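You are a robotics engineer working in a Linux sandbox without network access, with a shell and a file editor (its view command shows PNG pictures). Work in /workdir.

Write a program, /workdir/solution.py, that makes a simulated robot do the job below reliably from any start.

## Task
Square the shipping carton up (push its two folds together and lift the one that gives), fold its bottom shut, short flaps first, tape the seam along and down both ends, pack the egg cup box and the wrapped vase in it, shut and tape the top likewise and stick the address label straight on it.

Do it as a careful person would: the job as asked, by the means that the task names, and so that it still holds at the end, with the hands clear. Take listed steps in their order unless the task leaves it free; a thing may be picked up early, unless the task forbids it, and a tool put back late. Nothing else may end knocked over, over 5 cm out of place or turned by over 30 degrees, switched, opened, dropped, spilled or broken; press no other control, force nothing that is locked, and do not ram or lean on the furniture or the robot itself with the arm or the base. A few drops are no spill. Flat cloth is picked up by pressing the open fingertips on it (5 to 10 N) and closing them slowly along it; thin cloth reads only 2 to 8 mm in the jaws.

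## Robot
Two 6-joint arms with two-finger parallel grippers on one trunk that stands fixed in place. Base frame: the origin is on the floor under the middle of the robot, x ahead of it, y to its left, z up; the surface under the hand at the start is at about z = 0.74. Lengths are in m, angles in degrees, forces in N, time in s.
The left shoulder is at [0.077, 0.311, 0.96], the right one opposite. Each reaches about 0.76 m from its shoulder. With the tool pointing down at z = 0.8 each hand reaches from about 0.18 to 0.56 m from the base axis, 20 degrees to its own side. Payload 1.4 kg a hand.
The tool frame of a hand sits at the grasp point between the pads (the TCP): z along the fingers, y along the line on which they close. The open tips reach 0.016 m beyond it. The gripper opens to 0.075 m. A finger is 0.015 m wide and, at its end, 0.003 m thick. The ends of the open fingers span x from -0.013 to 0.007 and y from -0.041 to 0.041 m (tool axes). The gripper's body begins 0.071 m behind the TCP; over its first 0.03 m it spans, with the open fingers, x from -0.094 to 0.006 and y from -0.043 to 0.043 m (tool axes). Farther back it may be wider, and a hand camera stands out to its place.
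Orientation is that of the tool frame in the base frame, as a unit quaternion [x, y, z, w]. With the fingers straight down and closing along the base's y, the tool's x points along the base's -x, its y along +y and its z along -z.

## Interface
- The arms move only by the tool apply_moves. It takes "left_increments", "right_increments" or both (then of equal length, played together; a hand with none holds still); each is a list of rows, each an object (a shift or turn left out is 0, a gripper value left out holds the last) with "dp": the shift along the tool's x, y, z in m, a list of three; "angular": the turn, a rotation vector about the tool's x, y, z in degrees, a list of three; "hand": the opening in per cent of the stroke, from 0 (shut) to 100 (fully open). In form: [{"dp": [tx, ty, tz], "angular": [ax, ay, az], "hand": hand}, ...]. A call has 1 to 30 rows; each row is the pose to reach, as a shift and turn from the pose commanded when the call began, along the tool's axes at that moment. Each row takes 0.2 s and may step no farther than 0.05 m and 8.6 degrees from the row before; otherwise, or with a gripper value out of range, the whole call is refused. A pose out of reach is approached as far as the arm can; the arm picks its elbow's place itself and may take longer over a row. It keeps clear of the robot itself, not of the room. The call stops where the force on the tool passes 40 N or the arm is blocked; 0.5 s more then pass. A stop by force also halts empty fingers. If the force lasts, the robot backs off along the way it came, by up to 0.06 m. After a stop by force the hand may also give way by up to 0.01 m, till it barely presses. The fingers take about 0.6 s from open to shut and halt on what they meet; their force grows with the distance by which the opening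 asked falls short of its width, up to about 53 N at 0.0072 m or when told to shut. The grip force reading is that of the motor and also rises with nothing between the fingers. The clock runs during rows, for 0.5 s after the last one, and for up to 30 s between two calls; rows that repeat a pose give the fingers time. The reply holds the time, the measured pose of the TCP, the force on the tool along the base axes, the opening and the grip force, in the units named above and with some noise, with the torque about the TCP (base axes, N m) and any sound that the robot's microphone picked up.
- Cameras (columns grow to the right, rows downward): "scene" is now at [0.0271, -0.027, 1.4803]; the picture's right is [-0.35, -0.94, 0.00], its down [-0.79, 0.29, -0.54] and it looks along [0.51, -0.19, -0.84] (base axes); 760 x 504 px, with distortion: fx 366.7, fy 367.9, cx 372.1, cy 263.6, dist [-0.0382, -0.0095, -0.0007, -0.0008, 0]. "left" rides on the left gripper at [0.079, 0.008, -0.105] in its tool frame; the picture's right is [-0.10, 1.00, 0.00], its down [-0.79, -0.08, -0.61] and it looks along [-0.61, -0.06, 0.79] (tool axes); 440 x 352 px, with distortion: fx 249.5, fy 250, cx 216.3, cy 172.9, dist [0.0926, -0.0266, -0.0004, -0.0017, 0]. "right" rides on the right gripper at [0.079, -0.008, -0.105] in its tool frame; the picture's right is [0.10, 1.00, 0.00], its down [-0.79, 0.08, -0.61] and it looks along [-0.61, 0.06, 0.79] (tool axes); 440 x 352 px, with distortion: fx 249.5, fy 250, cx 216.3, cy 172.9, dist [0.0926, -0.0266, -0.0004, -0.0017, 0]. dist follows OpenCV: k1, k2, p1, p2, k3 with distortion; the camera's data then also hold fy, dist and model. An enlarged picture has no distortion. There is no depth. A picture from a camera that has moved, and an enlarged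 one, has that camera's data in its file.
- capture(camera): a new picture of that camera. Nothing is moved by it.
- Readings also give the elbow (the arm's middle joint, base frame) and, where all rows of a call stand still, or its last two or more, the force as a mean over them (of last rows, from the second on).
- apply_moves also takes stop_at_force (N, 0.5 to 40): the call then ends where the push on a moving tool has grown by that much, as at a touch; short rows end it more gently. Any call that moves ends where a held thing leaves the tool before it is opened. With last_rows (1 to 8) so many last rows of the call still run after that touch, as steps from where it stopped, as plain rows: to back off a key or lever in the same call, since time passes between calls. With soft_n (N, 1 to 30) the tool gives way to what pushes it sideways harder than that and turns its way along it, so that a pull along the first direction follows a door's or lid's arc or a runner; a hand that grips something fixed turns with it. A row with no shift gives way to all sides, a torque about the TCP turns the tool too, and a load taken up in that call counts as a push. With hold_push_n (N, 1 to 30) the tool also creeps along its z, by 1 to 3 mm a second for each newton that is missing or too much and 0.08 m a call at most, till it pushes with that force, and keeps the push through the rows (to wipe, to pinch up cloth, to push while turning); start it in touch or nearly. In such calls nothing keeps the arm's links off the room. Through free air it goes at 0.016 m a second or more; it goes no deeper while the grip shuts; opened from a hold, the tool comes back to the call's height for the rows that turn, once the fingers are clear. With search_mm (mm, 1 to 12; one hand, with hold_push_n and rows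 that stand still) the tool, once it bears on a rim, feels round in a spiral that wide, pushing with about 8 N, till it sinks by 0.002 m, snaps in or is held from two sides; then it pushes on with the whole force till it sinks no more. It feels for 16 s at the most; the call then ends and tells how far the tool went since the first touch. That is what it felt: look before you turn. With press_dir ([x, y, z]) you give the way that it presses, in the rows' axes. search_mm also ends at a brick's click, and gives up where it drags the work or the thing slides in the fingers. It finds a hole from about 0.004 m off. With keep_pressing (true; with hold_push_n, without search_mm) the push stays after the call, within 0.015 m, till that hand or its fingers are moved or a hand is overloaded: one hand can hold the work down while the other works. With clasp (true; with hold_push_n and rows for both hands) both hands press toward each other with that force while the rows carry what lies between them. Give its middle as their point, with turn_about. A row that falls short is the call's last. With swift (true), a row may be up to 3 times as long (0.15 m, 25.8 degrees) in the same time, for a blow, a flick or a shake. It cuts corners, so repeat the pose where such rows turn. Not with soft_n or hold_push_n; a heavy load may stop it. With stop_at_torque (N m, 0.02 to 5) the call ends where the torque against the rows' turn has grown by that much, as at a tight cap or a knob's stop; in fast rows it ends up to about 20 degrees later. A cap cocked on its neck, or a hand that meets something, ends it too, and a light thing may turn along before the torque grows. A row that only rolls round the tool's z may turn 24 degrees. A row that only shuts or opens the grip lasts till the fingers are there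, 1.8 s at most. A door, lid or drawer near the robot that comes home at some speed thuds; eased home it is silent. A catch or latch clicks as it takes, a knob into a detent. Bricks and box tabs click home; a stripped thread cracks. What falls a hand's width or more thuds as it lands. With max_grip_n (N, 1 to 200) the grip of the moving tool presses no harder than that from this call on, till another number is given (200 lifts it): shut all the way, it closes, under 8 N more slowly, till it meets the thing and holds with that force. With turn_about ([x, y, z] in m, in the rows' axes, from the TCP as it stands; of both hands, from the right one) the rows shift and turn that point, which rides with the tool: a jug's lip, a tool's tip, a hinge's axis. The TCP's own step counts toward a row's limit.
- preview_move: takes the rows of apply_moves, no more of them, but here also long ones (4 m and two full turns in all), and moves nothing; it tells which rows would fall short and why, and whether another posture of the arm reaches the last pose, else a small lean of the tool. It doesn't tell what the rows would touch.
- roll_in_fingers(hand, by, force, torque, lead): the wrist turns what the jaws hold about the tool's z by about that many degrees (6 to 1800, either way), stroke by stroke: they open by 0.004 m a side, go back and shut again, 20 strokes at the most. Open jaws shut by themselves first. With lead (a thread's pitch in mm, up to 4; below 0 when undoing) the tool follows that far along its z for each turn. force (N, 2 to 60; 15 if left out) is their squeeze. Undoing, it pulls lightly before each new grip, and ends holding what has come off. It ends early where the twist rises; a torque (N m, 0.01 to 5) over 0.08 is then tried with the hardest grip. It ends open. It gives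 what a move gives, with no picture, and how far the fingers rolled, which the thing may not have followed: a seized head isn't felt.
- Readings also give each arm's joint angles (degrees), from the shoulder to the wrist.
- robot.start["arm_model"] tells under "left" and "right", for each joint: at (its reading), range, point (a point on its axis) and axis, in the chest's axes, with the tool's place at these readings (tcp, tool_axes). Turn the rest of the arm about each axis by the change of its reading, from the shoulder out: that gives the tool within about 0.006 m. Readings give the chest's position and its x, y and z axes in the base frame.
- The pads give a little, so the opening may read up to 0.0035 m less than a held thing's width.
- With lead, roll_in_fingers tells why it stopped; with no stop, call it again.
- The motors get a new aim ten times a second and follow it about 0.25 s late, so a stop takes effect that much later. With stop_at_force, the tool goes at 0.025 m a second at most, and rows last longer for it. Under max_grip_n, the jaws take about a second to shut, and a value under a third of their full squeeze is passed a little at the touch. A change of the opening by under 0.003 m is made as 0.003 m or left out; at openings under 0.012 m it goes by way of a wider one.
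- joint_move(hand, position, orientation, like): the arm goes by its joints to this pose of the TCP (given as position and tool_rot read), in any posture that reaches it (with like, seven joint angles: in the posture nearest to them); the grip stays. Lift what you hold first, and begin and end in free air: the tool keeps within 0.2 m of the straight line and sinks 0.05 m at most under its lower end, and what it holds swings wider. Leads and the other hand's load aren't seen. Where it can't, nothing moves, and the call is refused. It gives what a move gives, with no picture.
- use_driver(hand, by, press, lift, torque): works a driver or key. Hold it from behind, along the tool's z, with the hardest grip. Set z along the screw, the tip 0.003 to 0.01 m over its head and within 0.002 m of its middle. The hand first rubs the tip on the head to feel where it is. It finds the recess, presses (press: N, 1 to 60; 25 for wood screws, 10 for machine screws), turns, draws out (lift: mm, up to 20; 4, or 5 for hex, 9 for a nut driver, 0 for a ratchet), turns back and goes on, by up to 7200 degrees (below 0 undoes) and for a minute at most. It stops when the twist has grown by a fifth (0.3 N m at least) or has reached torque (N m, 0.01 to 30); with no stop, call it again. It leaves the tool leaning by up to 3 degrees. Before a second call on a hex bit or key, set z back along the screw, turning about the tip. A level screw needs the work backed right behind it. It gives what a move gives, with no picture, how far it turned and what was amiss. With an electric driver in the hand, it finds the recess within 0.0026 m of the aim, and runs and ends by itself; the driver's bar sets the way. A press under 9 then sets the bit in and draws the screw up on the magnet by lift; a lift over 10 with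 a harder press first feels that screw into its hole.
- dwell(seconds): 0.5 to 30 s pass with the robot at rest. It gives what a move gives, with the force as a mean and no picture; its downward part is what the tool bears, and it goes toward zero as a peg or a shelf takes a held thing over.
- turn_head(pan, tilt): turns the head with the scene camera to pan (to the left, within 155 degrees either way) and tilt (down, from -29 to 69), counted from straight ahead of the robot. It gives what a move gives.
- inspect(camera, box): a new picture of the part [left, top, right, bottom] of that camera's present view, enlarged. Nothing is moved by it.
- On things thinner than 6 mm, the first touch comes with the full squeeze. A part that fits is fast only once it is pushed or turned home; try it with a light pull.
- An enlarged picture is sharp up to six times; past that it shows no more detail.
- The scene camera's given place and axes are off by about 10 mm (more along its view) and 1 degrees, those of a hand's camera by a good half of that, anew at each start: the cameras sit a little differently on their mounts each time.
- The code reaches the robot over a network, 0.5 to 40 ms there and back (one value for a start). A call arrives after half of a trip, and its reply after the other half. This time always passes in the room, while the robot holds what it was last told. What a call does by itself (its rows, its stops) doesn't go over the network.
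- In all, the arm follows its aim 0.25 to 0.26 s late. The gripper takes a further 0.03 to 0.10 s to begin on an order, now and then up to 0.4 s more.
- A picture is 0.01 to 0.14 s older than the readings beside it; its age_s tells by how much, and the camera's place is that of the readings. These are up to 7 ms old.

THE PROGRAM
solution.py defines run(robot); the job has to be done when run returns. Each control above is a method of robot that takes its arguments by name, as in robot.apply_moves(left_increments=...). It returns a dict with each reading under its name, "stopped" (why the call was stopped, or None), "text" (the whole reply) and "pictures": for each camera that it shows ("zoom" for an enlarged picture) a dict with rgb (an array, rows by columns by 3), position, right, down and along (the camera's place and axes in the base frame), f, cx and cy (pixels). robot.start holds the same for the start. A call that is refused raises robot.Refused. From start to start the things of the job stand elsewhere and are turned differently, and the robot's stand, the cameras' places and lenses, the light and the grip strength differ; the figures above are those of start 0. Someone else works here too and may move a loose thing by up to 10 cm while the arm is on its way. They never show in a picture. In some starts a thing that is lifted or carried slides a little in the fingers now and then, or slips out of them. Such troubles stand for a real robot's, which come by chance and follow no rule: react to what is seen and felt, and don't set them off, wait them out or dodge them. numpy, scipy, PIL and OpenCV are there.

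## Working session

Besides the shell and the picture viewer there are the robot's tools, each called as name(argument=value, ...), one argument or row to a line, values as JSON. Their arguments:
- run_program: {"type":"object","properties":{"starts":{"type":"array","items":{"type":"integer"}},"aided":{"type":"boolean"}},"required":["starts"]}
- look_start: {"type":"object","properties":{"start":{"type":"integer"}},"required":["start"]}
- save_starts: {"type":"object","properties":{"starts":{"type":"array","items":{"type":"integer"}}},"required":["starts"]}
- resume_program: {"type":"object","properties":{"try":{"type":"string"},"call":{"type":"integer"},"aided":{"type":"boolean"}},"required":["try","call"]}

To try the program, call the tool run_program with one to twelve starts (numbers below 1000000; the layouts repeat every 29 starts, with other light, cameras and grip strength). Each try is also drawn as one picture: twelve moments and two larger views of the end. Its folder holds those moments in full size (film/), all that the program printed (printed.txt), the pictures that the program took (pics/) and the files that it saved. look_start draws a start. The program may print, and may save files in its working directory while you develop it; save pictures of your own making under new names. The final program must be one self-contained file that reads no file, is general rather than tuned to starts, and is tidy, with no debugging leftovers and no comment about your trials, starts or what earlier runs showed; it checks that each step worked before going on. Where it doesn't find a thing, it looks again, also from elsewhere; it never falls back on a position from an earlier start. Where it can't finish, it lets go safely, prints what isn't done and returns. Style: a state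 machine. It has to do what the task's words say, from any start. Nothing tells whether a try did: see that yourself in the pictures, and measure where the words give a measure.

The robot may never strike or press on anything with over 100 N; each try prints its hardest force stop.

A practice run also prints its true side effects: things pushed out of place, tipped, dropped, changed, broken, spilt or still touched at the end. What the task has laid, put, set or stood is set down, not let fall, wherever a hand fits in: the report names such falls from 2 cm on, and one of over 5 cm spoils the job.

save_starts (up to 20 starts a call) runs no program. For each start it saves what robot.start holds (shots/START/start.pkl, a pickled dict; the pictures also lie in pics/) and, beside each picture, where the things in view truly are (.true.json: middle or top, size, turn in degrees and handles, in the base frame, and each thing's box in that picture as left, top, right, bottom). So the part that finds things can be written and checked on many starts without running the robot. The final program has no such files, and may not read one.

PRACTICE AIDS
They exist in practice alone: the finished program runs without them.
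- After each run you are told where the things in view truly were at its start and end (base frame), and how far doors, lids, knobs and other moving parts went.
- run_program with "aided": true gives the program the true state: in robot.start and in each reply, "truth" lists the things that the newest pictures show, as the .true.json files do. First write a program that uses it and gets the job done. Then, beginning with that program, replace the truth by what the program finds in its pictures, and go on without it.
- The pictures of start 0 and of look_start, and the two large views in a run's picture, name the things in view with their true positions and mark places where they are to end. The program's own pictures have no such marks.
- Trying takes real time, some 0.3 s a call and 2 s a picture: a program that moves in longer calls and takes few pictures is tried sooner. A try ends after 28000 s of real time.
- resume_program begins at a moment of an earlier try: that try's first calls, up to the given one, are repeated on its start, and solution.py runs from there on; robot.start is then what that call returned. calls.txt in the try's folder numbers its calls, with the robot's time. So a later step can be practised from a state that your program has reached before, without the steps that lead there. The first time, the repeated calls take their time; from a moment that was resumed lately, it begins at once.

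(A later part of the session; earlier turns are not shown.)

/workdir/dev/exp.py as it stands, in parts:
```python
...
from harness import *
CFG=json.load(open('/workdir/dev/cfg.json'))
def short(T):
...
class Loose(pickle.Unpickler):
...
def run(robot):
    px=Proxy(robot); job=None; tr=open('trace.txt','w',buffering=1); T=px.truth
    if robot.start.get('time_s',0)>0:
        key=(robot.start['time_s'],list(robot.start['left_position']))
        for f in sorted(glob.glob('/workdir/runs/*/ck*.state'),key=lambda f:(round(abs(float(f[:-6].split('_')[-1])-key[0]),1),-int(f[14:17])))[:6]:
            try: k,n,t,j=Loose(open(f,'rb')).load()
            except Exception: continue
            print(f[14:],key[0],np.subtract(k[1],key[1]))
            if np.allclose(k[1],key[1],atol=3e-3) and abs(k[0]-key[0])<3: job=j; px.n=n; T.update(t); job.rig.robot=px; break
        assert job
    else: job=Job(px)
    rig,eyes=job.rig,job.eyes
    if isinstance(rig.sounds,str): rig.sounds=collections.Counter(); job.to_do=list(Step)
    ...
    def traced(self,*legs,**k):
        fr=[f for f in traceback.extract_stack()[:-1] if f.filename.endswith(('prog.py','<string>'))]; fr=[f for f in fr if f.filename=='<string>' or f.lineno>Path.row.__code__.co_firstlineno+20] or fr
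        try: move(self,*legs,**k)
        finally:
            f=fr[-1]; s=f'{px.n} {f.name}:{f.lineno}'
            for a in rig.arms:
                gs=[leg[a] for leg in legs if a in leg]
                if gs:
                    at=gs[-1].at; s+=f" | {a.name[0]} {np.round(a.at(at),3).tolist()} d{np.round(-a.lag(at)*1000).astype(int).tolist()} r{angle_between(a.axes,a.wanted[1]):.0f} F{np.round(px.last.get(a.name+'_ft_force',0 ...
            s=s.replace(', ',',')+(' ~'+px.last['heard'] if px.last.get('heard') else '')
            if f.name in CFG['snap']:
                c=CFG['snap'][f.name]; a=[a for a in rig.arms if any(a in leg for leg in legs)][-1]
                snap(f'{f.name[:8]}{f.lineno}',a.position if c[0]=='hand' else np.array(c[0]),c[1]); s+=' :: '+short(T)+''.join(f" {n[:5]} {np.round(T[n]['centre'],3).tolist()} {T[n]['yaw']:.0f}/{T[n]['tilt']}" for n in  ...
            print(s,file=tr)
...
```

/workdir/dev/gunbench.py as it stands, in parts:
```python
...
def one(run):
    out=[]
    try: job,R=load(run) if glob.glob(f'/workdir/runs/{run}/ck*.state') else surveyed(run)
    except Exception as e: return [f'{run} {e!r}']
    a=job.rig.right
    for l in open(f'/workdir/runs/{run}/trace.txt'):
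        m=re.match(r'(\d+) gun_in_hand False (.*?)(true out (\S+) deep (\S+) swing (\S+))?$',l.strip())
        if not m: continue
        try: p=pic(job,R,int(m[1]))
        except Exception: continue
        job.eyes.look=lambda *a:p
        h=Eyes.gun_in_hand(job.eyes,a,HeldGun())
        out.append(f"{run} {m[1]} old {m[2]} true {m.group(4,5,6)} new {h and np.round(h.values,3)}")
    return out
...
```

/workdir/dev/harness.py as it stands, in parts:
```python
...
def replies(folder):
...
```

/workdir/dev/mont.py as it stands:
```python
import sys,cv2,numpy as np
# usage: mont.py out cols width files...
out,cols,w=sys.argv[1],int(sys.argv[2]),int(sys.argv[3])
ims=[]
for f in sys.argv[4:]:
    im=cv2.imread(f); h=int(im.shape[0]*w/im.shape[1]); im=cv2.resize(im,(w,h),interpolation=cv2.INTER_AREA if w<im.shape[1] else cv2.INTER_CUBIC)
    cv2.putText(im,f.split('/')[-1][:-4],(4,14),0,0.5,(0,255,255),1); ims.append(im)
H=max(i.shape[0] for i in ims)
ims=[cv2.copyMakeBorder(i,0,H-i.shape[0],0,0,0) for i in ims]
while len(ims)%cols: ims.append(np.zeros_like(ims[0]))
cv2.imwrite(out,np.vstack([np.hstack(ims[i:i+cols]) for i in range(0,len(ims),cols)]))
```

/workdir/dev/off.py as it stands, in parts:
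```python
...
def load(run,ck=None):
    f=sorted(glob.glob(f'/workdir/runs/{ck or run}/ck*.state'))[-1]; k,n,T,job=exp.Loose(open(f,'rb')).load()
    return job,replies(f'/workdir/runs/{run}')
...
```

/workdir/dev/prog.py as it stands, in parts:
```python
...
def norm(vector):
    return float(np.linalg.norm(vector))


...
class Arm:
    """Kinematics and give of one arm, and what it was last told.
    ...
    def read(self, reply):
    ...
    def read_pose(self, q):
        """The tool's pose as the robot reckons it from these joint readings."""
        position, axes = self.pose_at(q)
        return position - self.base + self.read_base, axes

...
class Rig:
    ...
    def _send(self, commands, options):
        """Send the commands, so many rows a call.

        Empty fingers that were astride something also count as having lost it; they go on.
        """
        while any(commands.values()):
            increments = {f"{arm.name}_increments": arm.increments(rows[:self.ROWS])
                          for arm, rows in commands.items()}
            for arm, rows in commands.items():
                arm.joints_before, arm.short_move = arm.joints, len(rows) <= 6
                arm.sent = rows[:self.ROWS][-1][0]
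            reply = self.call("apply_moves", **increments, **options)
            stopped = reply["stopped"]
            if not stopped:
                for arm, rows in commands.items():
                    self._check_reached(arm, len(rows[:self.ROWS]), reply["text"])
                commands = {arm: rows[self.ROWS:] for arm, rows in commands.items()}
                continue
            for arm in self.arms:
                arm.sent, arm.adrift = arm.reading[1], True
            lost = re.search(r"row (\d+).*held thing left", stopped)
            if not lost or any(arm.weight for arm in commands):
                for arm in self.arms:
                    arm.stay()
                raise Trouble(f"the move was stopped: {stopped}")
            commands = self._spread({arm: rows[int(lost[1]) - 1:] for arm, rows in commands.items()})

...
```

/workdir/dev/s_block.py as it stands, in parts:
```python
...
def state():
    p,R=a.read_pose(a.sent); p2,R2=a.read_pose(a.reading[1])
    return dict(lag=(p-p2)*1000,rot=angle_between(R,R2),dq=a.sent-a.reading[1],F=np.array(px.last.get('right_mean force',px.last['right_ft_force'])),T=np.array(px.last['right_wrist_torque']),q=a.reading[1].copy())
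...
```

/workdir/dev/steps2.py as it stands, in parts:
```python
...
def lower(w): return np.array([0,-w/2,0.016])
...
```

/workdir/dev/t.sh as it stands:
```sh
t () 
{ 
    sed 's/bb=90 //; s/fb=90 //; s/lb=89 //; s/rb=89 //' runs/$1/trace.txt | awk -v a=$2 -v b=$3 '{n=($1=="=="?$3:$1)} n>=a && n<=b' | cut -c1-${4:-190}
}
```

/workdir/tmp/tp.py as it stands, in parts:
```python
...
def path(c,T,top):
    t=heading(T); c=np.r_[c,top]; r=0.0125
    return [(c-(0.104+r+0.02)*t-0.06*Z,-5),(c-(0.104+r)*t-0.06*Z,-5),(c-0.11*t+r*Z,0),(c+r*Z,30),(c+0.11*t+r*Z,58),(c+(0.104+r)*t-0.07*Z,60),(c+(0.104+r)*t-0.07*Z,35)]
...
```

```bash
cd /workdir; cp dev/prog.py tmp/prog134.py; cat > tmp/lags5.py <<'EOF'
import sys,glob,pickle,re; sys.path.insert(0,'/workdir/dev')
from prog import *
from harness import *
import exp,traceback
np.set_printoptions(precision=1,suppress=True,linewidth=200)
for run in sys.argv[1:]:
  R=replies('/workdir/runs/'+run)
  for f in sorted(glob.glob(f'/workdir/runs/{run}/ck*.state')):
    k,n,T,job=exp.Loose(open(f,'rb')).load()
    class Rep:
        Refused=KeyError; all=[x for x in R if x[1]>n]
        def __getattr__(s,name):
            def g(**kw):
                while s.all[0][0]!=name: s.all.pop(0)
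                nm,m,r=s.all.pop(0)
                for a in job.rig.arms:
                  if a.name+'_increments' in kw:
                    q=a.reading[1]; b=Arm(a.name); b.read(r); p,Q=b.read_pose(a.sent); p2,Q2=b.read_pose(b.reading[1]); F=norm(r[a.name+'_ft_force']); margin=30+4.7*F-norm(p-p2)*1000
                    fr=[x for x in traceback.extract_stack() if x.filename.endswith('prog.py') and x.lineno>620][-1]
                    if margin<9: print(run[-4:],m,fr.name,fr.lineno,a.name[0],'margin',round(margin),'lag',round(norm(p-p2)*1000),'F %.1f'%F,'push',a.wrench[:3].any(),'w',a.weight,str(r['stopped'])[:10],flush=True)
                return r
            return g
    job.rig.robot=Rep()
    try: getattr(job,job.state.name.lower())()
    except Exception as e: pass
EOF
(python3 tmp/lags5.py 134_start1175 134_start1186 134_start1176 134_start1184 > tmp/lags5.txt 2>&1 &) ; . dev/t.sh; cat runs/134_start1188/printed.txt | cut -c1-220; t 134_start1188 252 350 200
```

```text
  ~ 294 heard: snap
  ! 347 right hand out of reach, approached as far as the arm can: row 1 (row 1: the arm would meet the other arm; short by 0.017 m and 3.0 degrees)
Trouble while trying to check the taped seam: the right arm is in the robot's own way.
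Trouble while trying to set the tape gun on the carton: the left hand cannot reach [ 0.87 -0.1   0.98].
Trouble while trying to set the tape gun on the carton: the left hand cannot reach [ 0.71 -0.19  1.01].
Trouble while trying to set the tape gun on the carton: the left hand cannot reach [ 0.71 -0.19  1.01].
 SURVEY@0 CLEAR@39 CLEAR@60 DRAW_IN@85 OPEN_UP@101 SQUARE@123 SQUARE@151 STAND_UP@154 FOLD_SHORT@171 FOLD_LONG@194 REACH_GUN@230 TAKE_GUN@236 SET_GUN@253 TAPE_UP@271 TAPE_ALONG@281 TAPE_OVER@314 TAPE_DOWN@322 CUT_TAPE@33
== SET_GUN 253
254 find_box ([0.436, -0.02], -22) skew -2 flaps [92.0, 92.0, 40.0, 55.0] err [0.0, 0.0] -0.1 bb=52 fb=41 ft=8 lb=90 lw=88 rb=90 front [0.408, -0.086, 0.863] -22/90
255 hold:2004 | l [0.391,-0.002,0.996] d[1,0,-1] r0 F[-1,1,-1] w45.0
256 hold:2005 | l [0.388,0.003,0.962] d[-2,4,0] r1 F[0,0,1] w45.0
257 hold:2006 | l [0.384,0.001,0.976] d[3,-1,1] r1 F[1,-1,1] w45.0
258 hold:2006 | l [0.383,0.001,0.975] d[1,-1,-1] r0 F[1,-1,1] w45.0
259 hold:2008 | l [0.387,-0.003,0.92] d[-3,-2,-2] r1 F[0,1,17] w43.9
260 approach:2025 | r [0.573,-0.077,0.924] d[-4,1,-6] r1 F[-4,0,-6] w22.0
261 approach:2026 | r [0.614,-0.082,1.136] d[-1,1,3] r0 F[-4,-1,-6] w22.0
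262 approach:2026 | r [0.614,-0.083,1.136] d[-1,0,3] r0 F[0,0,-3] w22.0
263 approach:2026 | r [0.614,-0.083,1.132] d[-1,1,-1] r0 F[1,0,-3] w22.0
264 gun_in_hand False [ 0.106 -0.007 -1.679]true out 0.099 deep -0.007 swing -1
265 find_the_end:2030 | r [0.567,-0.075,0.868] d[-4,0,-4] r1 F[2,0,-4] w22.0
266 find_the_end:2031 | r [0.609,-0.083,1.079] d[2,0,-5] r0 F[3,1,-4] w22.0
267 find_the_end:2031 | r [0.609,-0.084,1.083] d[1,0,-1] r1 F[3,1,-5] w22.0
268 find_the_end:2032 | l [0.389,-0.003,0.921] d[-1,-2,-1] r1 F[-2,3,18] w44.3 | r [0.536,-0.065,0.868] d[-7,0,-4] r1 F[5,-2,-4] w22.0 ~rip
269 roll:1990 | r [0.534,-0.063,0.869] d[-3,-1,-3] r1 F[9,-2,-5] w22.0
== TAPE_UP 271
272 roll:1990 | r [0.534,-0.062,0.88] d[0,-1,-4] r0 F[4,-2,-6] w22.0 ~rip
273 roll:1990 | r [0.533,-0.062,0.896] d[-1,-1,0] r0 F[6,-2,-5] w22.0 ~rip
274 roll:1990 | r [0.534,-0.06,0.909] d[0,1,1] r0 F[5,-2,-5] w22.0
275 roll:1990 | r [0.479,-0.04,0.925] d[-56,21,12] r9 F[0,0,-4] w22.0
276 up_the_end:2045 | l [0.388,-0.003,0.92] d[-2,-2,-2] r1 F[1,1,18] w44.3 | r [0.497,-0.049,0.926] d[-7,-1,-6] r3 F[3,0,-3] w22.0
277 up_the_end:2046 | r [0.541,-0.055,1.139] d[0,0,-6] r1 F[4,1,-3] w22.0
278 up_the_end:2046 | r [0.541,-0.056,1.142] d[0,0,-3] r0 F[2,1,-4] w22.0
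279 up_the_end:2047 | r [0.497,-0.054,0.923] d[-7,-6,-10] r2 F[1,-2,0] w22.0
== TAPE_ALONG 281
282 roll:1990 | r [0.498,-0.045,0.922] d[6,-2,-1] r1 F[3,-1,3] w22.0
283 roll:1990 | r [0.476,-0.035,0.922] d[5,0,0] r1 F[3,-1,4] w22.0
284 roll:1990 | r [0.451,-0.026,0.923] d[1,0,0] r0 F[3,0,2] w22.0
285 roll:1990 | r [0.45,-0.026,0.923] d[0,0,0] r0 F[0,-1,1] w22.0
286 roll:1990 | r [0.453,-0.027,0.922] d[-17,8,0] r3 F[-2,0,1] w22.0
287 roll:1990 | r [0.484,-0.041,0.922] d[-8,2,-1] r1 F[-3,0,2] w22.0
288 roll:1990 | r [0.505,-0.05,0.921] d[-3,0,-2] r0 F[-4,-1,1] w22.0
289 roll:1990 | r [0.504,-0.051,0.921] d[12,-7,-1] r2 F[1,-2,4] w22.0
290 roll:1990 | r [0.483,-0.039,0.922] d[12,-4,-1] r2 F[2,0,2] w22.0
291 roll:1990 | r [0.451,-0.028,0.922] d[0,-1,0] r1 F[4,0,2] w22.0
292 unhold:2020 | l [0.384,-0.002,0.973] d[3,-4,-2] r1 F[2,0,-2] w45.0
293 along_the_seam:2057 | l [0.509,0.152,0.979] d[4,6,0] r3 F[-2,2,-2] w0.0
294 roll:1990 | r [0.424,-0.018,0.923] d[-3,-1,0] r1 F[2,0,2] w22.0 ~snap
295 roll:1990 | r [0.4,-0.01,0.922] d[-4,-3,-1] r1 F[1,0,3] w22.0
296 roll:1990 | r [0.381,0.003,0.922] d[0,0,0] r0 F[2,1,3] w22.0
297 roll:1990 | r [0.36,0.011,0.922] d[1,0,0] r0 F[1,-1,4] w22.0
298 roll:1990 | r [0.36,0.012,0.923] d[1,0,0] r0 F[2,0,2] w22.0
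299 roll:1990 | r [0.372,0.008,0.922] d[-9,6,-1] r2 F[-1,0,2] w22.0
300 roll:1990 | r [0.403,-0.005,0.921] d[-1,3,-1] r0 F[-2,0,3] w22.0
301 roll:1990 | r [0.424,-0.017,0.922] d[-3,0,-1] r1 F[-2,0,2] w22.0
302 roll:1990 | r [0.461,-0.033,0.922] d[-3,-1,0] r0 F[-2,-1,2] w22.0
303 roll:1990 | r [0.437,-0.025,0.922] d[10,-8,0] r2 F[1,0,3] w22.0
304 roll:1990 | r [0.403,-0.009,0.922] d[-1,-2,0] r0 F[2,1,3] w22.0
305 roll:1990 | r [0.379,0.002,0.922] d[-1,0,0] r0 F[2,0,2] w22.0
306 roll:1990 | r [0.362,0.011,0.922] d[2,0,0] r0 F[1,0,4] w22.0
307 hold:2004 | l [0.477,-0.017,1.0] d[1,-2,3] r1 F[-3,1,-1] w0.0
308 hold:2005 | l [0.47,-0.012,0.953] d[-6,3,-9] r2 F[2,-1,1] w0.0
309 hold:2006 | l [0.476,-0.005,0.97] d[3,1,-4] r1 F[1,-1,1] w0.0
310 hold:2006 | l [0.475,-0.006,0.971] d[2,-1,-3] r0 F[1,-1,-1] w0.0
311 hold:2006 | l [0.474,-0.007,0.978] d[1,-1,4] r1 F[2,-1,0] w0.0
312 hold:2008 | l [0.467,-0.009,0.922] d[-10,7,0] r2 F[-2,2,10] w0.0
== TAPE_OVER 314
315 over_the_edge:2065 | r [0.361,0.011,0.923] d[0,0,1] r0 F[0,-1,1] w22.0
316 roll:1990 | r [0.358,0.012,0.923] d[2,-1,1] r0 F[1,0,2] w22.0
317 roll:1990 | r [0.35,0.015,0.923] d[0,0,1] r0 F[0,0,0] w22.0
318 roll:1990 | r [0.339,0.022,0.916] d[-6,5,-6] r2 F[-2,0,-1] w22.0
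319 roll:1990 | r [0.325,0.009,0.886] d[-14,-11,-36] r6 F[0,-2,-4] w22.0
320 over_the_edge:2071 | l [0.465,-0.01,0.922] d[-11,5,0] r2 F[0,0,11] w0.0 | r [0.333,0.013,0.892] d[4,-11,-2] r2 F[-3,1,-3] w22.0
== TAPE_DOWN 322
323 down_the_end:2083 | l [0.469,-0.014,0.922] d[-7,2,0] r1 F[2,-2,9] w0.0 | r [0.343,0.003,0.896] d[7,-18,-2] r4 F[-4,3,-4] w22.0
324 roll:1990 | r [0.345,0.004,0.896] d[9,-18,4] r4 F[-7,1,-3] w22.0
325 roll:1990 | r [0.346,0.009,0.886] d[11,-12,6] r3 F[-7,0,-3] w22.0
326 roll:1990 | r [0.346,0.009,0.87] d[10,-12,4] r3 F[-6,0,-3] w22.0
327 roll:1990 | r [0.346,0.009,0.869] d[10,-12,4] r3 F[-4,1,-6] w22.0
328 roll:1990 | r [0.346,0.008,0.885] d[10,-13,5] r2 F[-5,1,-5] w22.0
329 roll:1990 | r [0.345,0.006,0.893] d[10,-15,1] r3 F[-3,2,-5] w22.0
330 roll:1990 | r [0.346,0.007,0.905] d[10,-14,3] r3 F[-4,2,-6] w22.0
331 roll:1990 | r [0.346,0.007,0.896] d[10,-14,4] r3 F[-5,0,-3] w22.0
332 roll:1990 | r [0.346,0.008,0.89] d[10,-13,10] r4 F[-6,1,-3] w22.0
333 roll:1990 | r [0.346,0.009,0.875] d[10,-12,9] r4 F[-7,1,-2] w22.0
334 roll:1990 | r [0.346,0.008,0.863] d[10,-13,5] r3 F[-6,1,-1] w22.0
335 roll:1990 | r [0.345,0.007,0.855] d[9,-14,4] r3 F[-7,1,-2] w22.0
336 roll:1990 | r [0.344,0.006,0.847] d[9,-15,3] r3 F[-7,0,-3] w22.0
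== CUT_TAPE 338
339 cut:2093 | l [0.474,-0.014,0.922] d[-3,1,0] r0 F[1,-1,8] w0.0 | r [0.35,0.012,0.846] d[2,-3,-1] r1 F[-5,3,-4] w22.0
340 roll:1990 | r [0.351,0.012,0.847] d[2,-4,-1] r1 F[-5,2,-6] w22.0
341 roll:1990 | r [0.35,0.013,0.847] d[2,-3,0] r0 F[-5,2,-5] w22.0
342 roll:1990 | r [0.351,0.018,0.853] d[2,2,6] r2 F[-7,1,-5] w22.0
343 roll:1990 | r [0.354,0.027,0.86] d[6,11,13] r3 F[-6,2,-4] w22.0
344 roll:1990 | r [0.354,0.033,0.864] d[6,17,17] r4 F[-8,2,-3] w22.0
== CHECK_TAPE 346
348 lift_off:2105 | l [0.477,-0.014,0.922] d[1,1,0] r1 F[1,0,9] w0.0 | r [0.338,0.031,0.853] d[21,-17,-21] r3 F[-1,1,-2] w22.0
349 recover:2274 | l [0.476,-0.005,0.94] d[2,-1,7] r1 F[0,1,2] w0.0 | r [0.291,0.073,1.06] d[-2,0,-1] r1 F[0,0,-5] w22.0
350 recover:2279 | l [0.464,0.009,0.958] d[-6,2,-11] r3 F[0,0,-1] w0.0
```

```bash
cd /workdir; . dev/t.sh; t 134_start1188 171 253 200; t 134_start1188 350 420 200; ls runs/134_start1188/s*.png | tr '\n' ' '
```

```text
== FOLD_SHORT 171
172 find_box ([0.395, 0.001], -90) skew -1 flaps [-0.0, -1.0, 4.0, -4.0] err [-0.0, -1.0] -0.4 lw=88 front [0.323, 0.003, 0.864] -90/90
173 fold_short_flaps:1638 | l [0.391,0.155,1.001] d[1,0,-3] r1 F[-2,0,-1] w0.0 | r [0.398,-0.154,0.999] d[-1,-1,-5] r1 F[-3,0,-1] w0.0
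174 fold_short_flaps:1639 | l [0.386,0.125,0.959] d[-5,0,-5] r2 F[1,1,1] w0.0 | r [0.393,-0.124,0.957] d[-6,-1,-7] r2 F[0,0,0] w0.0
175 fold_short_flaps:1640 | l [0.39,0.135,0.98] d[4,0,4] r1 F[2,0,1] w0.0 | r [0.398,-0.133,0.974] d[2,0,-2] r1 F[2,-1,0] w0.0
176 fold_short_flaps:1640 | l [0.388,0.135,0.978] d[2,0,2] r1 F[0,0,0] w0.0 | r [0.397,-0.133,0.979] d[2,0,2] r1 F[0,0,0] w0.0
177 fold_short_flaps:1641 | l [0.391,0.11,0.962] d[1,5,-2] r1 F[-1,1,0] w0.0 | r [0.4,-0.107,0.963] d[1,-4,-1] r1 F[-2,-1,0] w0.0
178 fold_short_flaps:1642 | l [0.393,0.101,0.962] d[2,4,-2] r1 F[-2,3,0] w0.0 | r [0.403,-0.098,0.965] d[3,-3,1] r1 F[-2,-4,0] w0.0
179 fold_short_flaps:1642 | l [0.392,0.095,0.96] d[1,5,-2] r1 F[0,5,1] w0.0 | r [0.4,-0.092,0.963] d[1,-4,0] r1 F[-2,-5,1] w0.0
180 fold_short_flaps:1642 | l [0.39,0.081,0.958] d[-1,0,-2] r0 F[-2,4,-1] w0.0 | r [0.399,-0.08,0.959] d[-1,0,-1] r0 F[-2,-4,1] w0.0
181 fold_short_flaps:1642 | l [0.389,0.073,0.953] d[-2,1,-1] r1 F[-1,5,0] w0.0 | r [0.398,-0.071,0.953] d[-1,-1,0] r0 F[-2,-6,1] w0.0
182 fold_short_flaps:1642 | l [0.389,0.064,0.944] d[-1,0,-1] r1 F[-3,5,2] w0.0 | r [0.398,-0.063,0.946] d[-1,-1,1] r0 F[-1,-5,3] w0.0
183 fold_short_flaps:1642 | l [0.39,0.059,0.935] d[-1,0,0] r0 F[-1,4,2] w0.0 | r [0.399,-0.056,0.934] d[-1,1,-1] r0 F[-1,-4,4] w0.0
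184 fold_short_flaps:1642 | l [0.39,0.056,0.923] d[-1,0,0] r0 F[-2,4,4] w0.0 | r [0.398,-0.054,0.923] d[-1,1,0] r0 F[-3,-4,3] w0.0
185 fold_short_flaps:1642 | l [0.39,0.055,0.913] d[-1,-1,2] r0 F[-1,2,6] w0.0 | r [0.399,-0.054,0.913] d[0,1,2] r0 F[-1,-1,5] w0.0
186 fold_short_flaps:1642 | l [0.394,0.053,0.902] d[3,-7,2] r2 F[0,-2,4] w0.0 | r [0.403,-0.051,0.903] d[4,7,4] r2 F[1,2,3] w0.0
187 fold_short_flaps:1642 | l [0.39,0.063,0.891] d[-1,-3,1] r1 F[0,-2,5] w0.0 | r [0.398,-0.063,0.889] d[-1,2,-1] r0 F[0,2,2] w0.0
188 fold_short_flaps:1642 | l [0.39,0.075,0.88] d[0,1,-2] r0 F[1,-3,2] w0.0 | r [0.397,-0.075,0.877] d[-2,-2,-5] r1 F[0,4,2] w0.0
189 fold_short_flaps:1642 | l [0.391,0.076,0.88] d[0,1,-2] r0 F[1,-5,3] w0.0 | r [0.397,-0.075,0.878] d[-2,-1,-4] r1 F[0,3,1] w0.0
191 fold_short_flaps:1649 | l [0.394,0.126,1.024] d[3,1,-1] r1 F[0,0,-2] w0.0 | r [0.401,-0.123,1.025] d[2,0,0] r1 F[-1,0,-2] w0.0
192 fold_short_flaps:1650 | l [0.327,0.359,0.999] d[-3,-1,-1] r0 F[1,0,2] w0.0 | r [0.331,-0.36,1.003] d[1,0,3] r1 F[1,0,0] w0.0
== FOLD_LONG 194
195 find_box ([0.394, 0.0], -89) skew -1 flaps [92.0, 92.0, 5.0, -5.0] err [-2.0, -2.0] -0.0 lb=90 lw=88 rb=90 front [0.324, 0.003, 0.864] -89/90
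196 swivel:1662 | l [0.466,0.031,1.019] d[1,0,-2] r1 F[-3,0,-1] w52.9
197 swivel:1664 | l [0.463,0.03,0.964] d[-3,-1,-5] r1 F[3,-1,0] w52.9
198 swivel:1665 | l [0.468,0.031,0.971] d[2,0,2] r1 F[3,0,1] w52.9
199 swivel:1666 | l [0.468,0.031,0.971] d[3,0,2] r1 F[2,0,-1] w2.9
200 swivel:1668 | l [0.447,0.071,0.971] d[1,-2,2] r1 F[2,0,0] w2.9
201 swivel:1670 | l [0.448,0.073,0.972] d[2,0,3] r1 F[2,-1,0] w45.4
202 swivel:1671 | l [0.452,0.07,1.037] d[6,-2,13] r4 F[1,-1,0] w45.4
203 swivel:1672 | l [0.331,0.363,1.003] d[1,3,3] r1 F[0,0,0] w45.4
204 find_box ([0.441, -0.006], -24) skew -3 flaps [92.0, 92.0, 1.0, -4.0] err [-1.0, -1.0] 0.2 lb=90 lw=87 rb=90 front [0.409, -0.068, 0.864] -24/90
205 fold_long_flaps:1683 | l [0.489,0.102,1.018] d[0,2,-4] r1 F[-3,-1,-2] w0.0 | r [0.39,-0.111,1.015] d[-2,1,-7] r2 F[0,1,0] w0.0
206 fold_long_flaps:1684 | l [0.477,0.089,0.963] d[-5,2,-5] r2 F[0,0,0] w0.0 | r [0.395,-0.103,0.959] d[-4,-4,-9] r3 F[1,-1,1] w0.0
207 fold_long_flaps:1685 | l [0.483,0.099,0.978] d[5,0,1] r1 F[3,0,0] w0.0 | r [0.39,-0.102,0.986] d[3,2,9] r2 F[1,0,1] w0.0
208 fold_long_flaps:1685 | l [0.481,0.1,0.976] d[2,0,-1] r0 F[2,0,0] w0.0 | r [0.389,-0.102,0.977] d[2,2,0] r1 F[0,-1,0] w0.0
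209 fold_long_flaps:1686 | l [0.474,0.073,0.967] d[-2,-1,-1] r1 F[3,0,1] w0.0 | r [0.401,-0.087,0.961] d[-4,-2,-7] r1 F[-1,-1,-1] w0.0
210 fold_long_flaps:1686 | l [0.472,0.066,0.967] d[0,2,-1] r0 F[2,-1,0] w0.0 | r [0.408,-0.077,0.969] d[-1,-1,1] r0 F[-1,-2,-1] w0.0
211 fold_long_flaps:1687 | l [0.47,0.058,0.967] d[1,1,-1] r0 F[3,4,0] w0.0 | r [0.41,-0.07,0.964] d[-2,-1,-4] r1 F[-3,-4,0] w0.0
212 fold_long_flaps:1687 | l [0.47,0.058,0.967] d[1,1,-1] r0 F[4,4,-1] w0.0 | r [0.411,-0.07,0.964] d[-1,-2,-4] r1 F[-3,-5,-2] w0.0
213 fold_long_flaps:1687 | l [0.466,0.051,0.966] d[2,5,-1] r1 F[4,4,2] w0.0 | r [0.415,-0.062,0.962] d[-2,-4,-5] r1 F[-5,-8,2] w0.0
214 fold_long_flaps:1687 | l [0.466,0.05,0.966] d[2,4,-1] r1 F[4,4,2] w0.0 | r [0.417,-0.061,0.962] d[-1,-3,-5] r1 F[-4,-8,1] w0.0
215 fold_long_flaps:1687 | l [0.461,0.039,0.961] d[2,4,-1] r1 F[5,5,3] w0.0 | r [0.42,-0.052,0.959] d[-2,-5,-3] r1 F[-5,-8,2] w0.0
216 fold_long_flaps:1687 | l [0.46,0.038,0.961] d[1,3,-1] r1 F[2,6,2] w0.0 | r [0.42,-0.051,0.958] d[-2,-5,-4] r1 F[-5,-9,4] w0.0
217 fold_long_flaps:1687 | l [0.457,0.03,0.954] d[2,4,1] r1 F[3,7,6] w0.0 | r [0.424,-0.041,0.949] d[-2,-3,-4] r1 F[-5,-8,3] w0.0
218 fold_long_flaps:1687 | l [0.456,0.027,0.951] d[0,1,-2] r1 F[3,8,4] w0.0 | r [0.424,-0.04,0.949] d[-2,-3,-4] r1 F[-5,-8,3] w0.0
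219 fold_long_flaps:1687 | l [0.453,0.022,0.944] d[1,1,1] r0 F[2,6,6] w0.0 | r [0.429,-0.033,0.942] d[0,0,-1] r0 F[-3,-6,5] w0.0
220 fold_long_flaps:1687 | l [0.448,0.01,0.936] d[-4,-8,3] r1 F[1,2,6] w0.0 | r [0.437,-0.011,0.948] d[7,19,15] r5 F[1,0,4] w0.0
221 fold_long_flaps:1687 | l [0.447,0.01,0.935] d[-4,-8,2] r2 F[0,1,6] w0.0 | r [0.437,-0.013,0.947] d[7,17,14] r5 F[2,2,3] w0.0
222 fold_long_flaps:1687 | l [0.452,0.019,0.925] d[1,2,1] r0 F[0,1,8] w0.0 | r [0.433,-0.025,0.936] d[3,4,12] r3 F[0,1,7] w0.0
223 fold_long_flaps:1687 | l [0.452,0.018,0.924] d[0,0,0] r0 F[0,1,6] w0.0 | r [0.434,-0.023,0.928] d[4,7,4] r2 F[0,3,9] w0.0
224 fold_long_flaps:1689 | l [0.453,0.018,0.923] d[1,0,1] r1 F[0,1,10] w0.0 | r [0.434,-0.022,0.922] d[4,8,0] r1 F[0,5,9] w0.0
226 fold_long_flaps:1693 | l [0.492,0.102,1.013] d[3,2,1] r1 F[-2,-1,-1] w0.0 | r [0.394,-0.111,1.016] d[1,1,4] r1 F[1,0,0] w0.0
227 fold_long_flaps:1694 | l [0.331,0.36,1.004] d[1,0,4] r1 F[1,1,0] w0.0 | r [0.331,-0.361,0.999] d[1,-1,-1] r1 F[0,0,-1] w0.0
228 find_box ([0.436, -0.02], -22) skew -2 flaps [91.0, 92.0, 41.0, 54.0] err [0.0, 0.0] -0.1 bb=52 fb=41 ft=8 lb=90 lw=88 rb=90 front [0.408, -0.086, 0.863] -22/90
== REACH_GUN 230
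231 look_at_gun:2410 | r [0.21,-0.557,0.994] d[0,3,-6] r1 F[-1,1,-1] w0.0
233 measure_gun ([0.588, -0.296], -104) err [-1.0, 0.0] -0.0
233 find_gun ([0.588, -0.296], -104) err [-1.0, 0.0] -0.0
234 look_at_gun:2415 | r [0.331,-0.36,1.003] d[1,0,3] r1 F[1,-1,0] w0.0
== TAKE_GUN 236
237 lift_gun:1889 | r [0.531,-0.379,0.829] d[-3,1,-2] r2 F[-2,1,-1] w74.9
238 measure_gun ([0.593, -0.294], -104) err [4.0, 2.0] 0.1
239 lift_gun:1891 | r [0.558,-0.386,0.76] d[-5,1,-3] r1 F[-1,0,1] w74.9
240 lift_gun:1892 | r [0.589,-0.395,0.799] d[3,-1,3] r1 F[-3,1,0] w74.9
241 lift_gun:1892 | r [0.588,-0.394,0.797] d[2,0,1] r0 F[-2,1,0] w74.9
242 lift_gun:1893 | r [0.567,-0.389,0.749] d[-1,0,0] r0 F[-2,1,1] w74.9
243 lift_gun:1893 | r [0.581,-0.392,0.75] d[2,-1,2] r1 F[-2,1,1] w74.9
244 lift_gun:1893 | r [0.579,-0.392,0.749] d[1,0,1] r0 F[-1,0,0] w74.9
245 lift_gun:1894 | r [0.586,-0.393,0.742] d[-1,0,0] r0 F[-2,0,1] w74.9
246 lift_gun:1895 | r [0.59,-0.396,0.741] d[2,-2,0] r0 F[1,0,4] w41.8
247 lift_gun:1897 | r [0.598,-0.399,0.766] d[1,-2,0] r1 F[2,0,4] w34.9
248 lift_gun:1904 | r [0.584,-0.393,0.827] d[-1,1,-8] r1 F[1,0,-5] w22.0
249 lift_gun:1910 | r [0.546,-0.384,0.915] d[3,0,0] r1 F[2,-1,-3] w22.0
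250 lift_gun:1911 | r [0.461,-0.271,1.149] d[1,-1,-1] r1 F[2,-1,-3] w22.0
251 gun_in_hand False [ 0.097 -0.01  -1.64 ]true out 0.097 deep -0.011 swing -2
== SET_GUN 253
350 recover:2279 | l [0.464,0.009,0.958] d[-6,2,-11] r3 F[0,0,-1] w0.0
351 recover:2279 | r [0.291,0.071,1.077] d[-2,-1,-3] r1 F[0,0,-6] w22.0
352 recover:2279 | l [0.464,0.02,1.055] d[-1,-1,1] r2 F[-2,0,-2] w0.0
353 recover:2279 | l [0.325,0.361,1.009] d[-5,1,9] r3 F[1,1,0] w0.0 | r [0.462,-0.272,1.144] d[2,-2,-6] r1 F[0,0,-6] w22.0
== CHECK_TAPE 355
356 find_box ([0.584, -0.17], 17) skew -2 flaps [90.0, 90.0, 75.0, 75.0] err [-1.0, -2.0] 0.4 bb=53 fb=43 ft=8 lb=90 lw=87 rb=90 front [0.603, -0.238, 0.863] 17/90
357 tape_depth False 0.014
== SET_GUN 359
360 find_box ([0.583, -0.17], 18) skew -3 flaps [93.0, 93.0, 86.0, 57.0] err [-1.0, -2.0] 0.4 bb=53 fb=43 ft=8 lb=90 lw=87 rb=90 front [0.603, -0.238, 0.863] 17/90
361 gun_in_hand False [ 0.098 -0.009 -1.601]true out 0.099 deep -0.010 swing -2
362 lay_gun:1948 | r [0.544,-0.375,0.908] d[7,9,10] r4 F[-3,0,-2] w22.0
363 lay_gun:1949 | r [0.541,-0.376,0.906] d[3,8,8] r3 F[-4,1,-1] w22.0
364 lay_gun:1949 | r [0.54,-0.38,0.903] d[2,4,5] r2 F[-3,0,0] w22.0
365 lay_gun:1949 | r [0.538,-0.386,0.899] d[1,-2,1] r1 F[-2,1,-2] w22.0
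366 lay_gun:1950 | r [0.548,-0.407,0.81] d[-18,-16,-23] r8 F[-3,0,-4] w22.0
367 lay_gun:1951 | r [0.566,-0.397,0.825] d[-1,-6,-7] r2 F[0,-1,-5] w22.0
368 lay_gun:1951 | r [0.569,-0.391,0.835] d[3,0,3] r0 F[2,-1,-4] w22.0
369 lay_gun:1951 | r [0.568,-0.39,0.835] d[2,1,2] r0 F[3,-1,-5] w22.0
370 lay_gun:1952 | r [0.568,-0.39,0.818] d[1,1,9] r1 F[0,-1,-3] w22.0
371 lay_gun:1955 | r [0.557,-0.39,0.789] d[-9,1,-13] r2 F[0,1,-3] w22.0
372 lay_gun:1956 | r [0.558,-0.39,0.79] d[-9,1,-13] r2 F[-1,0,-1] w22.3
373 lay_gun:1957 | r [0.583,-0.39,0.77] d[-5,6,5] r2 F[-4,1,3] w23.0
374 leave_handle:1876 | r [0.575,-0.387,0.748] d[1,0,3] r1 F[-3,0,1] w74.9
375 leave_handle:1878 | r [0.475,-0.361,0.963] d[4,1,5] r1 F[2,0,1] w74.9
376 leave_handle:1880 | r [0.331,-0.359,1.003] d[1,1,3] r1 F[1,0,0] w74.9
377 find_box ([0.763, -0.186], -52) skew -4 flaps [94.0, 94.0, 86.0, 58.0] err [89.0, -15.0] 52.2 bb=52 fb=43 ft=8 lb=90 lw=87 rb=90 front [0.782, -0.24, 0.863] 19/90
377 swing:1709 | l [0.333,0.36,0.995] d[-6,2,8] r3 F0 w0.0 | r [0.34,-0.357,0.99] d[1,1,3] r1 F0 w74.9
378 recover:2274 | l [0.323,0.363,1.017] d[-1,1,9] r2 F[-1,0,0] w0.0 | r [0.33,-0.359,1.002] d[-1,0,-1] r1 F[0,-1,-1] w74.9
379 recover:2279 | r [0.33,-0.359,1.002] d[-1,0,-1] r1 F[0,0,0] w74.9
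380 recover:2279 | l [0.313,0.365,1.057] d[-1,2,13] r2 F[0,-1,-1] w0.0
381 recover:2279 | r [0.32,-0.36,1.04] d[0,1,1] r1 F[1,0,0] w74.9
382 recover:2279 | l [0.319,0.361,1.007] d[-11,1,7] r4 F[1,0,0] w0.0 | r [0.325,-0.36,0.996] d[-5,0,-4] r2 F[0,0,0] w74.9
== SET_GUN 384
== REACH_GUN 386
387 look_at_gun:2410 | r [0.208,-0.556,0.993] d[-2,4,-7] r1 F[0,1,-1] w74.9
389 measure_gun ([0.573, -0.292], -100) err [-1.0, 0.0] 0.4
389 find_gun ([0.573, -0.292], -100) err [-1.0, 0.0] 0.4
390 look_at_gun:2415 | r [0.331,-0.361,1.0] d[1,-1,0] r1 F[2,0,1] w74.9
== TAKE_GUN 392
393 lift_gun:1889 | r [0.521,-0.379,0.827] d[-5,1,-4] r2 F[-2,0,-1] w74.9
394 measure_gun ([0.578, -0.29], -100) err [3.0, 2.0] 0.0
395 lift_gun:1891 | r [0.549,-0.385,0.761] d[-6,0,-2] r1 F[-2,1,1] w74.9
396 lift_gun:1892 | r [0.582,-0.392,0.799] d[3,-2,3] r1 F[-3,1,2] w74.9
397 lift_gun:1892 | r [0.582,-0.392,0.798] d[3,-1,2] r1 F[0,0,1] w74.9
398 lift_gun:1892 | r [0.581,-0.391,0.798] d[3,-1,2] r0 F[1,-1,0] w74.9
399 lift_gun:1893 | r [0.554,-0.385,0.742] d[-6,1,-7] r1 F[-2,0,1] w74.9
400 lift_gun:1893 | r [0.562,-0.387,0.748] d[2,-1,-1] r0 F[0,0,0] w74.9
401 lift_gun:1893 | r [0.572,-0.389,0.749] d[2,-1,1] r1 F[-2,0,0] w74.9
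402 lift_gun:1894 | r [0.577,-0.39,0.743] d[-2,-1,1] r0 F[-3,-1,1] w74.9
403 lift_gun:1895 | r [0.581,-0.39,0.741] d[1,-1,0] r0 F[1,-2,3] w41.8
404 lift_gun:1897 | r [0.59,-0.393,0.766] d[0,-1,0] r0 F[0,-1,5] w35.3
405 lift_gun:1904 | r [0.575,-0.388,0.828] d[-2,2,-8] r1 F[0,0,-5] w22.0
406 lift_gun:1910 | r [0.539,-0.382,0.915] d[4,1,0] r1 F[1,-1,-4] w22.0
407 lift_gun:1911 | r [0.461,-0.272,1.15] d[1,-2,0] r1 F[2,0,-2] w22.0
408 gun_in_hand False [ 0.097 -0.011  0.761]true out 0.098 deep -0.012 swing 0
== SET_GUN 410
411 find_box ([0.762, -0.168], 19) skew -4 flaps [95.0, 94.0, 86.0, 58.0] err [88.0, 2.0] -57.9 bb=52 fb=43 ft=8 lb=90 lw=87 rb=90 front [0.783, -0.239, 0.863] 19/90
411 hold:2004 | l [0.332,0.36,0.995] d[-7,2,8] r3 F0 w0.0
412 recover:2274 | l [0.32,0.363,1.016] d[-4,1,7] r2 F[-1,-1,-1] w0.0 | r [0.46,-0.272,1.149] d[0,-1,0] r0 F[0,1,-4] w22.0
413 recover:2279 | l [0.312,0.364,1.055] d[-2,1,10] r2 F[0,-1,-1] w0.0
414 recover:2279 | l [0.317,0.361,1.004] d[-13,1,4] r5 F[2,1,1] w0.0 | r [0.46,-0.272,1.15] d[0,-2,0] r1 F[1,0,-4] w22.0
== SET_GUN 416
417 find_box ([0.762, -0.169], 19) skew -4 flaps [95.0, 95.0, 86.0, 58.0] err [87.0, 2.0] -57.9 bb=52 fb=43 ft=8 lb=90 lw=87 rb=90 front [0.783, -0.239, 0.863] 19/90
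417 hold:2004 | l [0.332,0.361,0.995] d[-7,2,8] r3 F0 w0.0
418 recover:2274 | l [0.321,0.364,1.015] d[-3,2,6] r2 F[-1,0,-1] w0.0 | r [0.46,-0.272,1.149] d[0,-1,0] r0 F[1,0,-4] w22.0
419 recover:2279 | l [0.311,0.365,1.055] d[-2,1,9] r2 F[0,0,-2] w0.0
420 recover:2279 | l [0.317,0.361,1.005] d[-13,1,5] r4 F[2,1,0] w0.0 | r [0.46,-0.272,1.149] d[0,-2,-1] r1 F[1,-1,-4] w22.0
runs/134_start1188/s038_SURVEY.png runs/134_start1188/s059_CLEAR.png runs/134_start1188/s084_CLEAR.png runs/134_start1188/s100_DRAW_IN.png runs/134_start1188/s122_OPEN_UP.png runs/134_start1188/s150_SQUARE.png runs/134_start1188/s153_SQUARE.png runs/134_start1188/s170_STAND_UP.png runs/134_start1188/s193_FOLD_SHORT.png runs/134_start1188/s229_FOLD_LONG.png runs/134_start1188/s235_REACH_GUN.png runs/134_start1188/s252_TAKE_GUN.png runs/134_start1188/s270_SET_GUN.png runs/134_start1188/s280_TAPE_UP.png runs/134_start1188/s313_TAPE_ALONG.png runs/134_start1188/s321_TAPE_OVER.png runs/134_start1188/s337_TAPE_DOWN.png runs/134_start1188/s345_CUT_TAPE.png runs/134_start1188/s354_CHECK_TAPE.png runs/134_start1188/s358_CHECK_TAPE.png runs/134_start1188/s383_SET_GUN.png runs/134_start1188/s385_SET_GUN.png runs/134_start1188/s391_REACH_GUN.png runs/134_start1188/s409_TAKE_GUN.png runs/134_start1188/s415_SET_GUN.png runs/134_start1188/s421_SET_GUN.png 
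```

```bash
cd /workdir; cat dev/src/60_flaps.py; cd runs/134_start1188; python3 ../../dev/mont.py ../../tmp/c.png 3 520 $(ls s*.png | sed -n '10p;13p;14p;15p;16p;17p;18p;19p;20p')
```

```text
# ------------------------------------------------------------------- skills: the standing carton

def fold_short_flaps(rig, box, hold):
    """Bend both short flaps far in, so that they spring back level; the lesser angle reached."""
    point = np.array([0.003, 0, 0.016])

    def hinge(arm):
        return box.at(-arm.side * LONG / 2, -arm.side * 0.004, box.high)

    def tips(angle, force=0.0, off=0.0, up=0.0):
        pitch, leg = np.interp(angle, (0, 90, 130), (40, 55, 60)), {}
        for arm in rig.arms:
            inward = arm.side * box.ex
            along, onto = sin(angle) * inward + cos(angle) * Z, cos(angle) * inward - sin(angle) * Z
            axes = frame(cos(14) * (cos(pitch) * inward - sin(pitch) * Z) + sin(14) * box.ey,
                         x=-sin(pitch) * inward - cos(pitch) * Z)
            leg[arm] = Goal(hinge(arm) + 0.045 * along - (0.004 + off) * onto + up * Z, axes, 0, force * onto, point)
        return leg

    rig.fly(tips(0, 0, 0.05, 0.04))
    rig.move(tips(0, 0, 0.02))
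    rig.settle(*rig.arms)
    rig.move(tips(0), speed=0.04)
    rig.track(*[tips(angle, force) for angle, force in (
        (10, 1), (20, 1.5), (30, 2), (45, 2), (60, 2.5), (75, 3), (90, 3), (105, 3), (120, 3.5), (135, 4),
        (150, 4.5), (150, 4.5))], speed=0.04)
    rig.wait(hold)
    reached = min(atan2(arm.side * (arm.at(point) - hinge(arm)) @ box.ex, (arm.at(point) - hinge(arm))[2]) % 360
                  for arm in rig.arms)
    rig.relax()
    rig.move(tips(130, 2), tips(110, 1), tips(90), tips(70, 0, 0.02), tips(30, 0, 0.05, 0.04), speed=0.08)
    rig.rest()
    return reached


def swivel(rig, box, to):
    """Pinch the upright back flap and slide the carton round till it stands as `to` does."""
    arm = rig.left

    def pinch(part, up=0.0, width=None):
        place = box.toward(to, part)
        return {arm: Goal(place.at(-0.03, SHORT / 2 + 0.0015, box.high + 0.05 + up), aim(place.yaw, 42), width)}

    rig.fly(pinch(0, 0.052, 0.053))
    rig.settle(arm)
    rig.track(pinch(0), speed=0.08)
    rig.settle(arm)
    rig.jaws(arm, 0, force=20)
    check_pinched(arm)
    rig.move(*[pinch(part) for part in np.linspace(0, 1, 7)[1:]], speed=0.08, turn=25)
    rig.settle(arm)
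    rig.jaws(arm, 0.045)
    rig.move(pinch(1, 0.055))
    rig.rest(arm)


def fold_long_flaps(rig, box, hold):
    """Fold both long flaps down on the short ones; how far above the hinges the higher tip stayed."""
    def tips(inward, up, force=0.0):
        angle = max(0, atan2(inward, up))
        return {arm: Goal(box.at(0, arm.side * (0.075 + 0.002 * cos(angle) - inward), box.high + 0.003 + up),
                          aim(box.yaw - 48 * arm.side, 35), 0,
                          -force * (arm.side * cos(angle) * box.ey + sin(angle) * Z), TIP) for arm in rig.arms}

    rig.fly(tips(-0.04, 0.1))
    rig.move(tips(-0.025, 0.046))
    rig.settle(*rig.arms)
    rig.track(tips(-0.01, 0.046), tips(0, 0.046), speed=0.04)
    rig.track(tips(0.008, 0.046, 3), tips(0.02, 0.045, 5), tips(0.032, 0.04, 5.5), tips(0.041, 0.031, 5.5),
              tips(0.047, 0.021, 5.5), tips(0.049, 0.011, 5.5), tips(0.049, 0.002, 6), tries=2, speed=0.04)
    rig.move(tips(0.049, 0, 8))
    rig.wait(hold)
    short = max(arm.at(TIP)[2] for arm in rig.arms) - TABLE - box.high
    rig.relax()
    rig.move(tips(0.046, 0.012, 2), tips(0.04, 0.03), tips(0.02, 0.06), tips(-0.04, 0.09), speed=0.08)
    rig.rest()
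    return short


def swing(rig, box, to, force):
    """Take the shut carton between two fingertips and slide it round till it stands as `to` does.

    The hands are rolled, so that their cameras pass over the label feeder.
    """
    def tips(part, off=0.0, press=0.0, up=0.0):
        place = box.toward(to, part)
        return {arm: Goal(place.at(0, arm.side * (0.0765 + off), box.high - 0.05 + up),
                          aim(place.yaw - 58 * arm.side, 45, -70 * arm.side), 0, -arm.side * press * place.ey, TIP)
                for arm in rig.arms}

    rig.fly(tips(0, 0.05, 0, 0.1))
    rig.move(tips(0, 0.025))
    rig.settle(*rig.arms)
    rig.move(tips(0), tips(0, 0, force), speed=0.04)
    rig.track(*[tips(part, 0, force) for part in (0.25, 0.5, 0.75, 1, 1)], speed=0.06, turn=20, bearing=True)
    rig.move(tips(1), tips(1, 0.025), speed=0.05)
    rig.relax()
    rig.move(tips(1, 0.05, 0, 0.1))
    rig.rest()


def turn_over(rig, box):
    """Lift the carton between two fingertips on its long walls and roll it onto its taped bottom."""
    def tip(arm, pitch, high, angle, off=0.0, force=0.0, lean=12):
        way = cos(pitch) * box.ex - sin(pitch) * Z
        return Goal(box.at(0, arm.side * (0.0745 + off), high),
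                    frame(sin(lean) * way - arm.side * cos(lean) * box.ey,
                          x=cos(325 - angle) * box.ex + sin(325 - angle) * Z),
                    0, force * (0.047 * Z - arm.side * box.ey), TIP)

    def room(arm, pitch):
        goals = tip(arm, pitch, before, 0, 0.02), tip(arm, pitch, 0.155, 30), tip(arm, pitch, after, 180, 0.02)
        return min(arm.room(goal.point, goal.axes, TIP) for goal in goals) - abs(pitch - 50) / 20

    def tips(*pose, **more):
        return {arm: tip(arm, pitch, *pose, **more) for arm, pitch in pitches.items()}

    before, after, force = 0.106, 0.075, 9.5
    pitches = {arm: max(range(20, 81, 5), key=lambda pitch: room(arm, pitch)) for arm in rig.arms}
    rig.fly(tips(0.2, 0, 0.05, lean=30))
    rig.move(tips(before + 0.02, 0, 0.025, lean=20), tips(before, 0, 0.015))
    rig.settle(*rig.arms)
    rig.move(tips(before, 0), tips(before, 0, 0, force), speed=0.04)
    rig.move(*[tips(high, angle, 0, force) for high, angle in (
        (0.13, 0), (0.155, 30), (0.155, 90), (0.15, 150), (0.125, 180), (after + 0.015, 180))], speed=0.06, turn=25)
    rig.move(tips(after - 0.002, 180, 0, force), tips(after, 180), tips(after, 180, 0.02), speed=0.04)
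    rig.relax()
    rig.move(tips(after + 0.04, 175, 0.03, lean=20), tips(0.2, 120, 0.05, lean=30))
    rig.rest()
```

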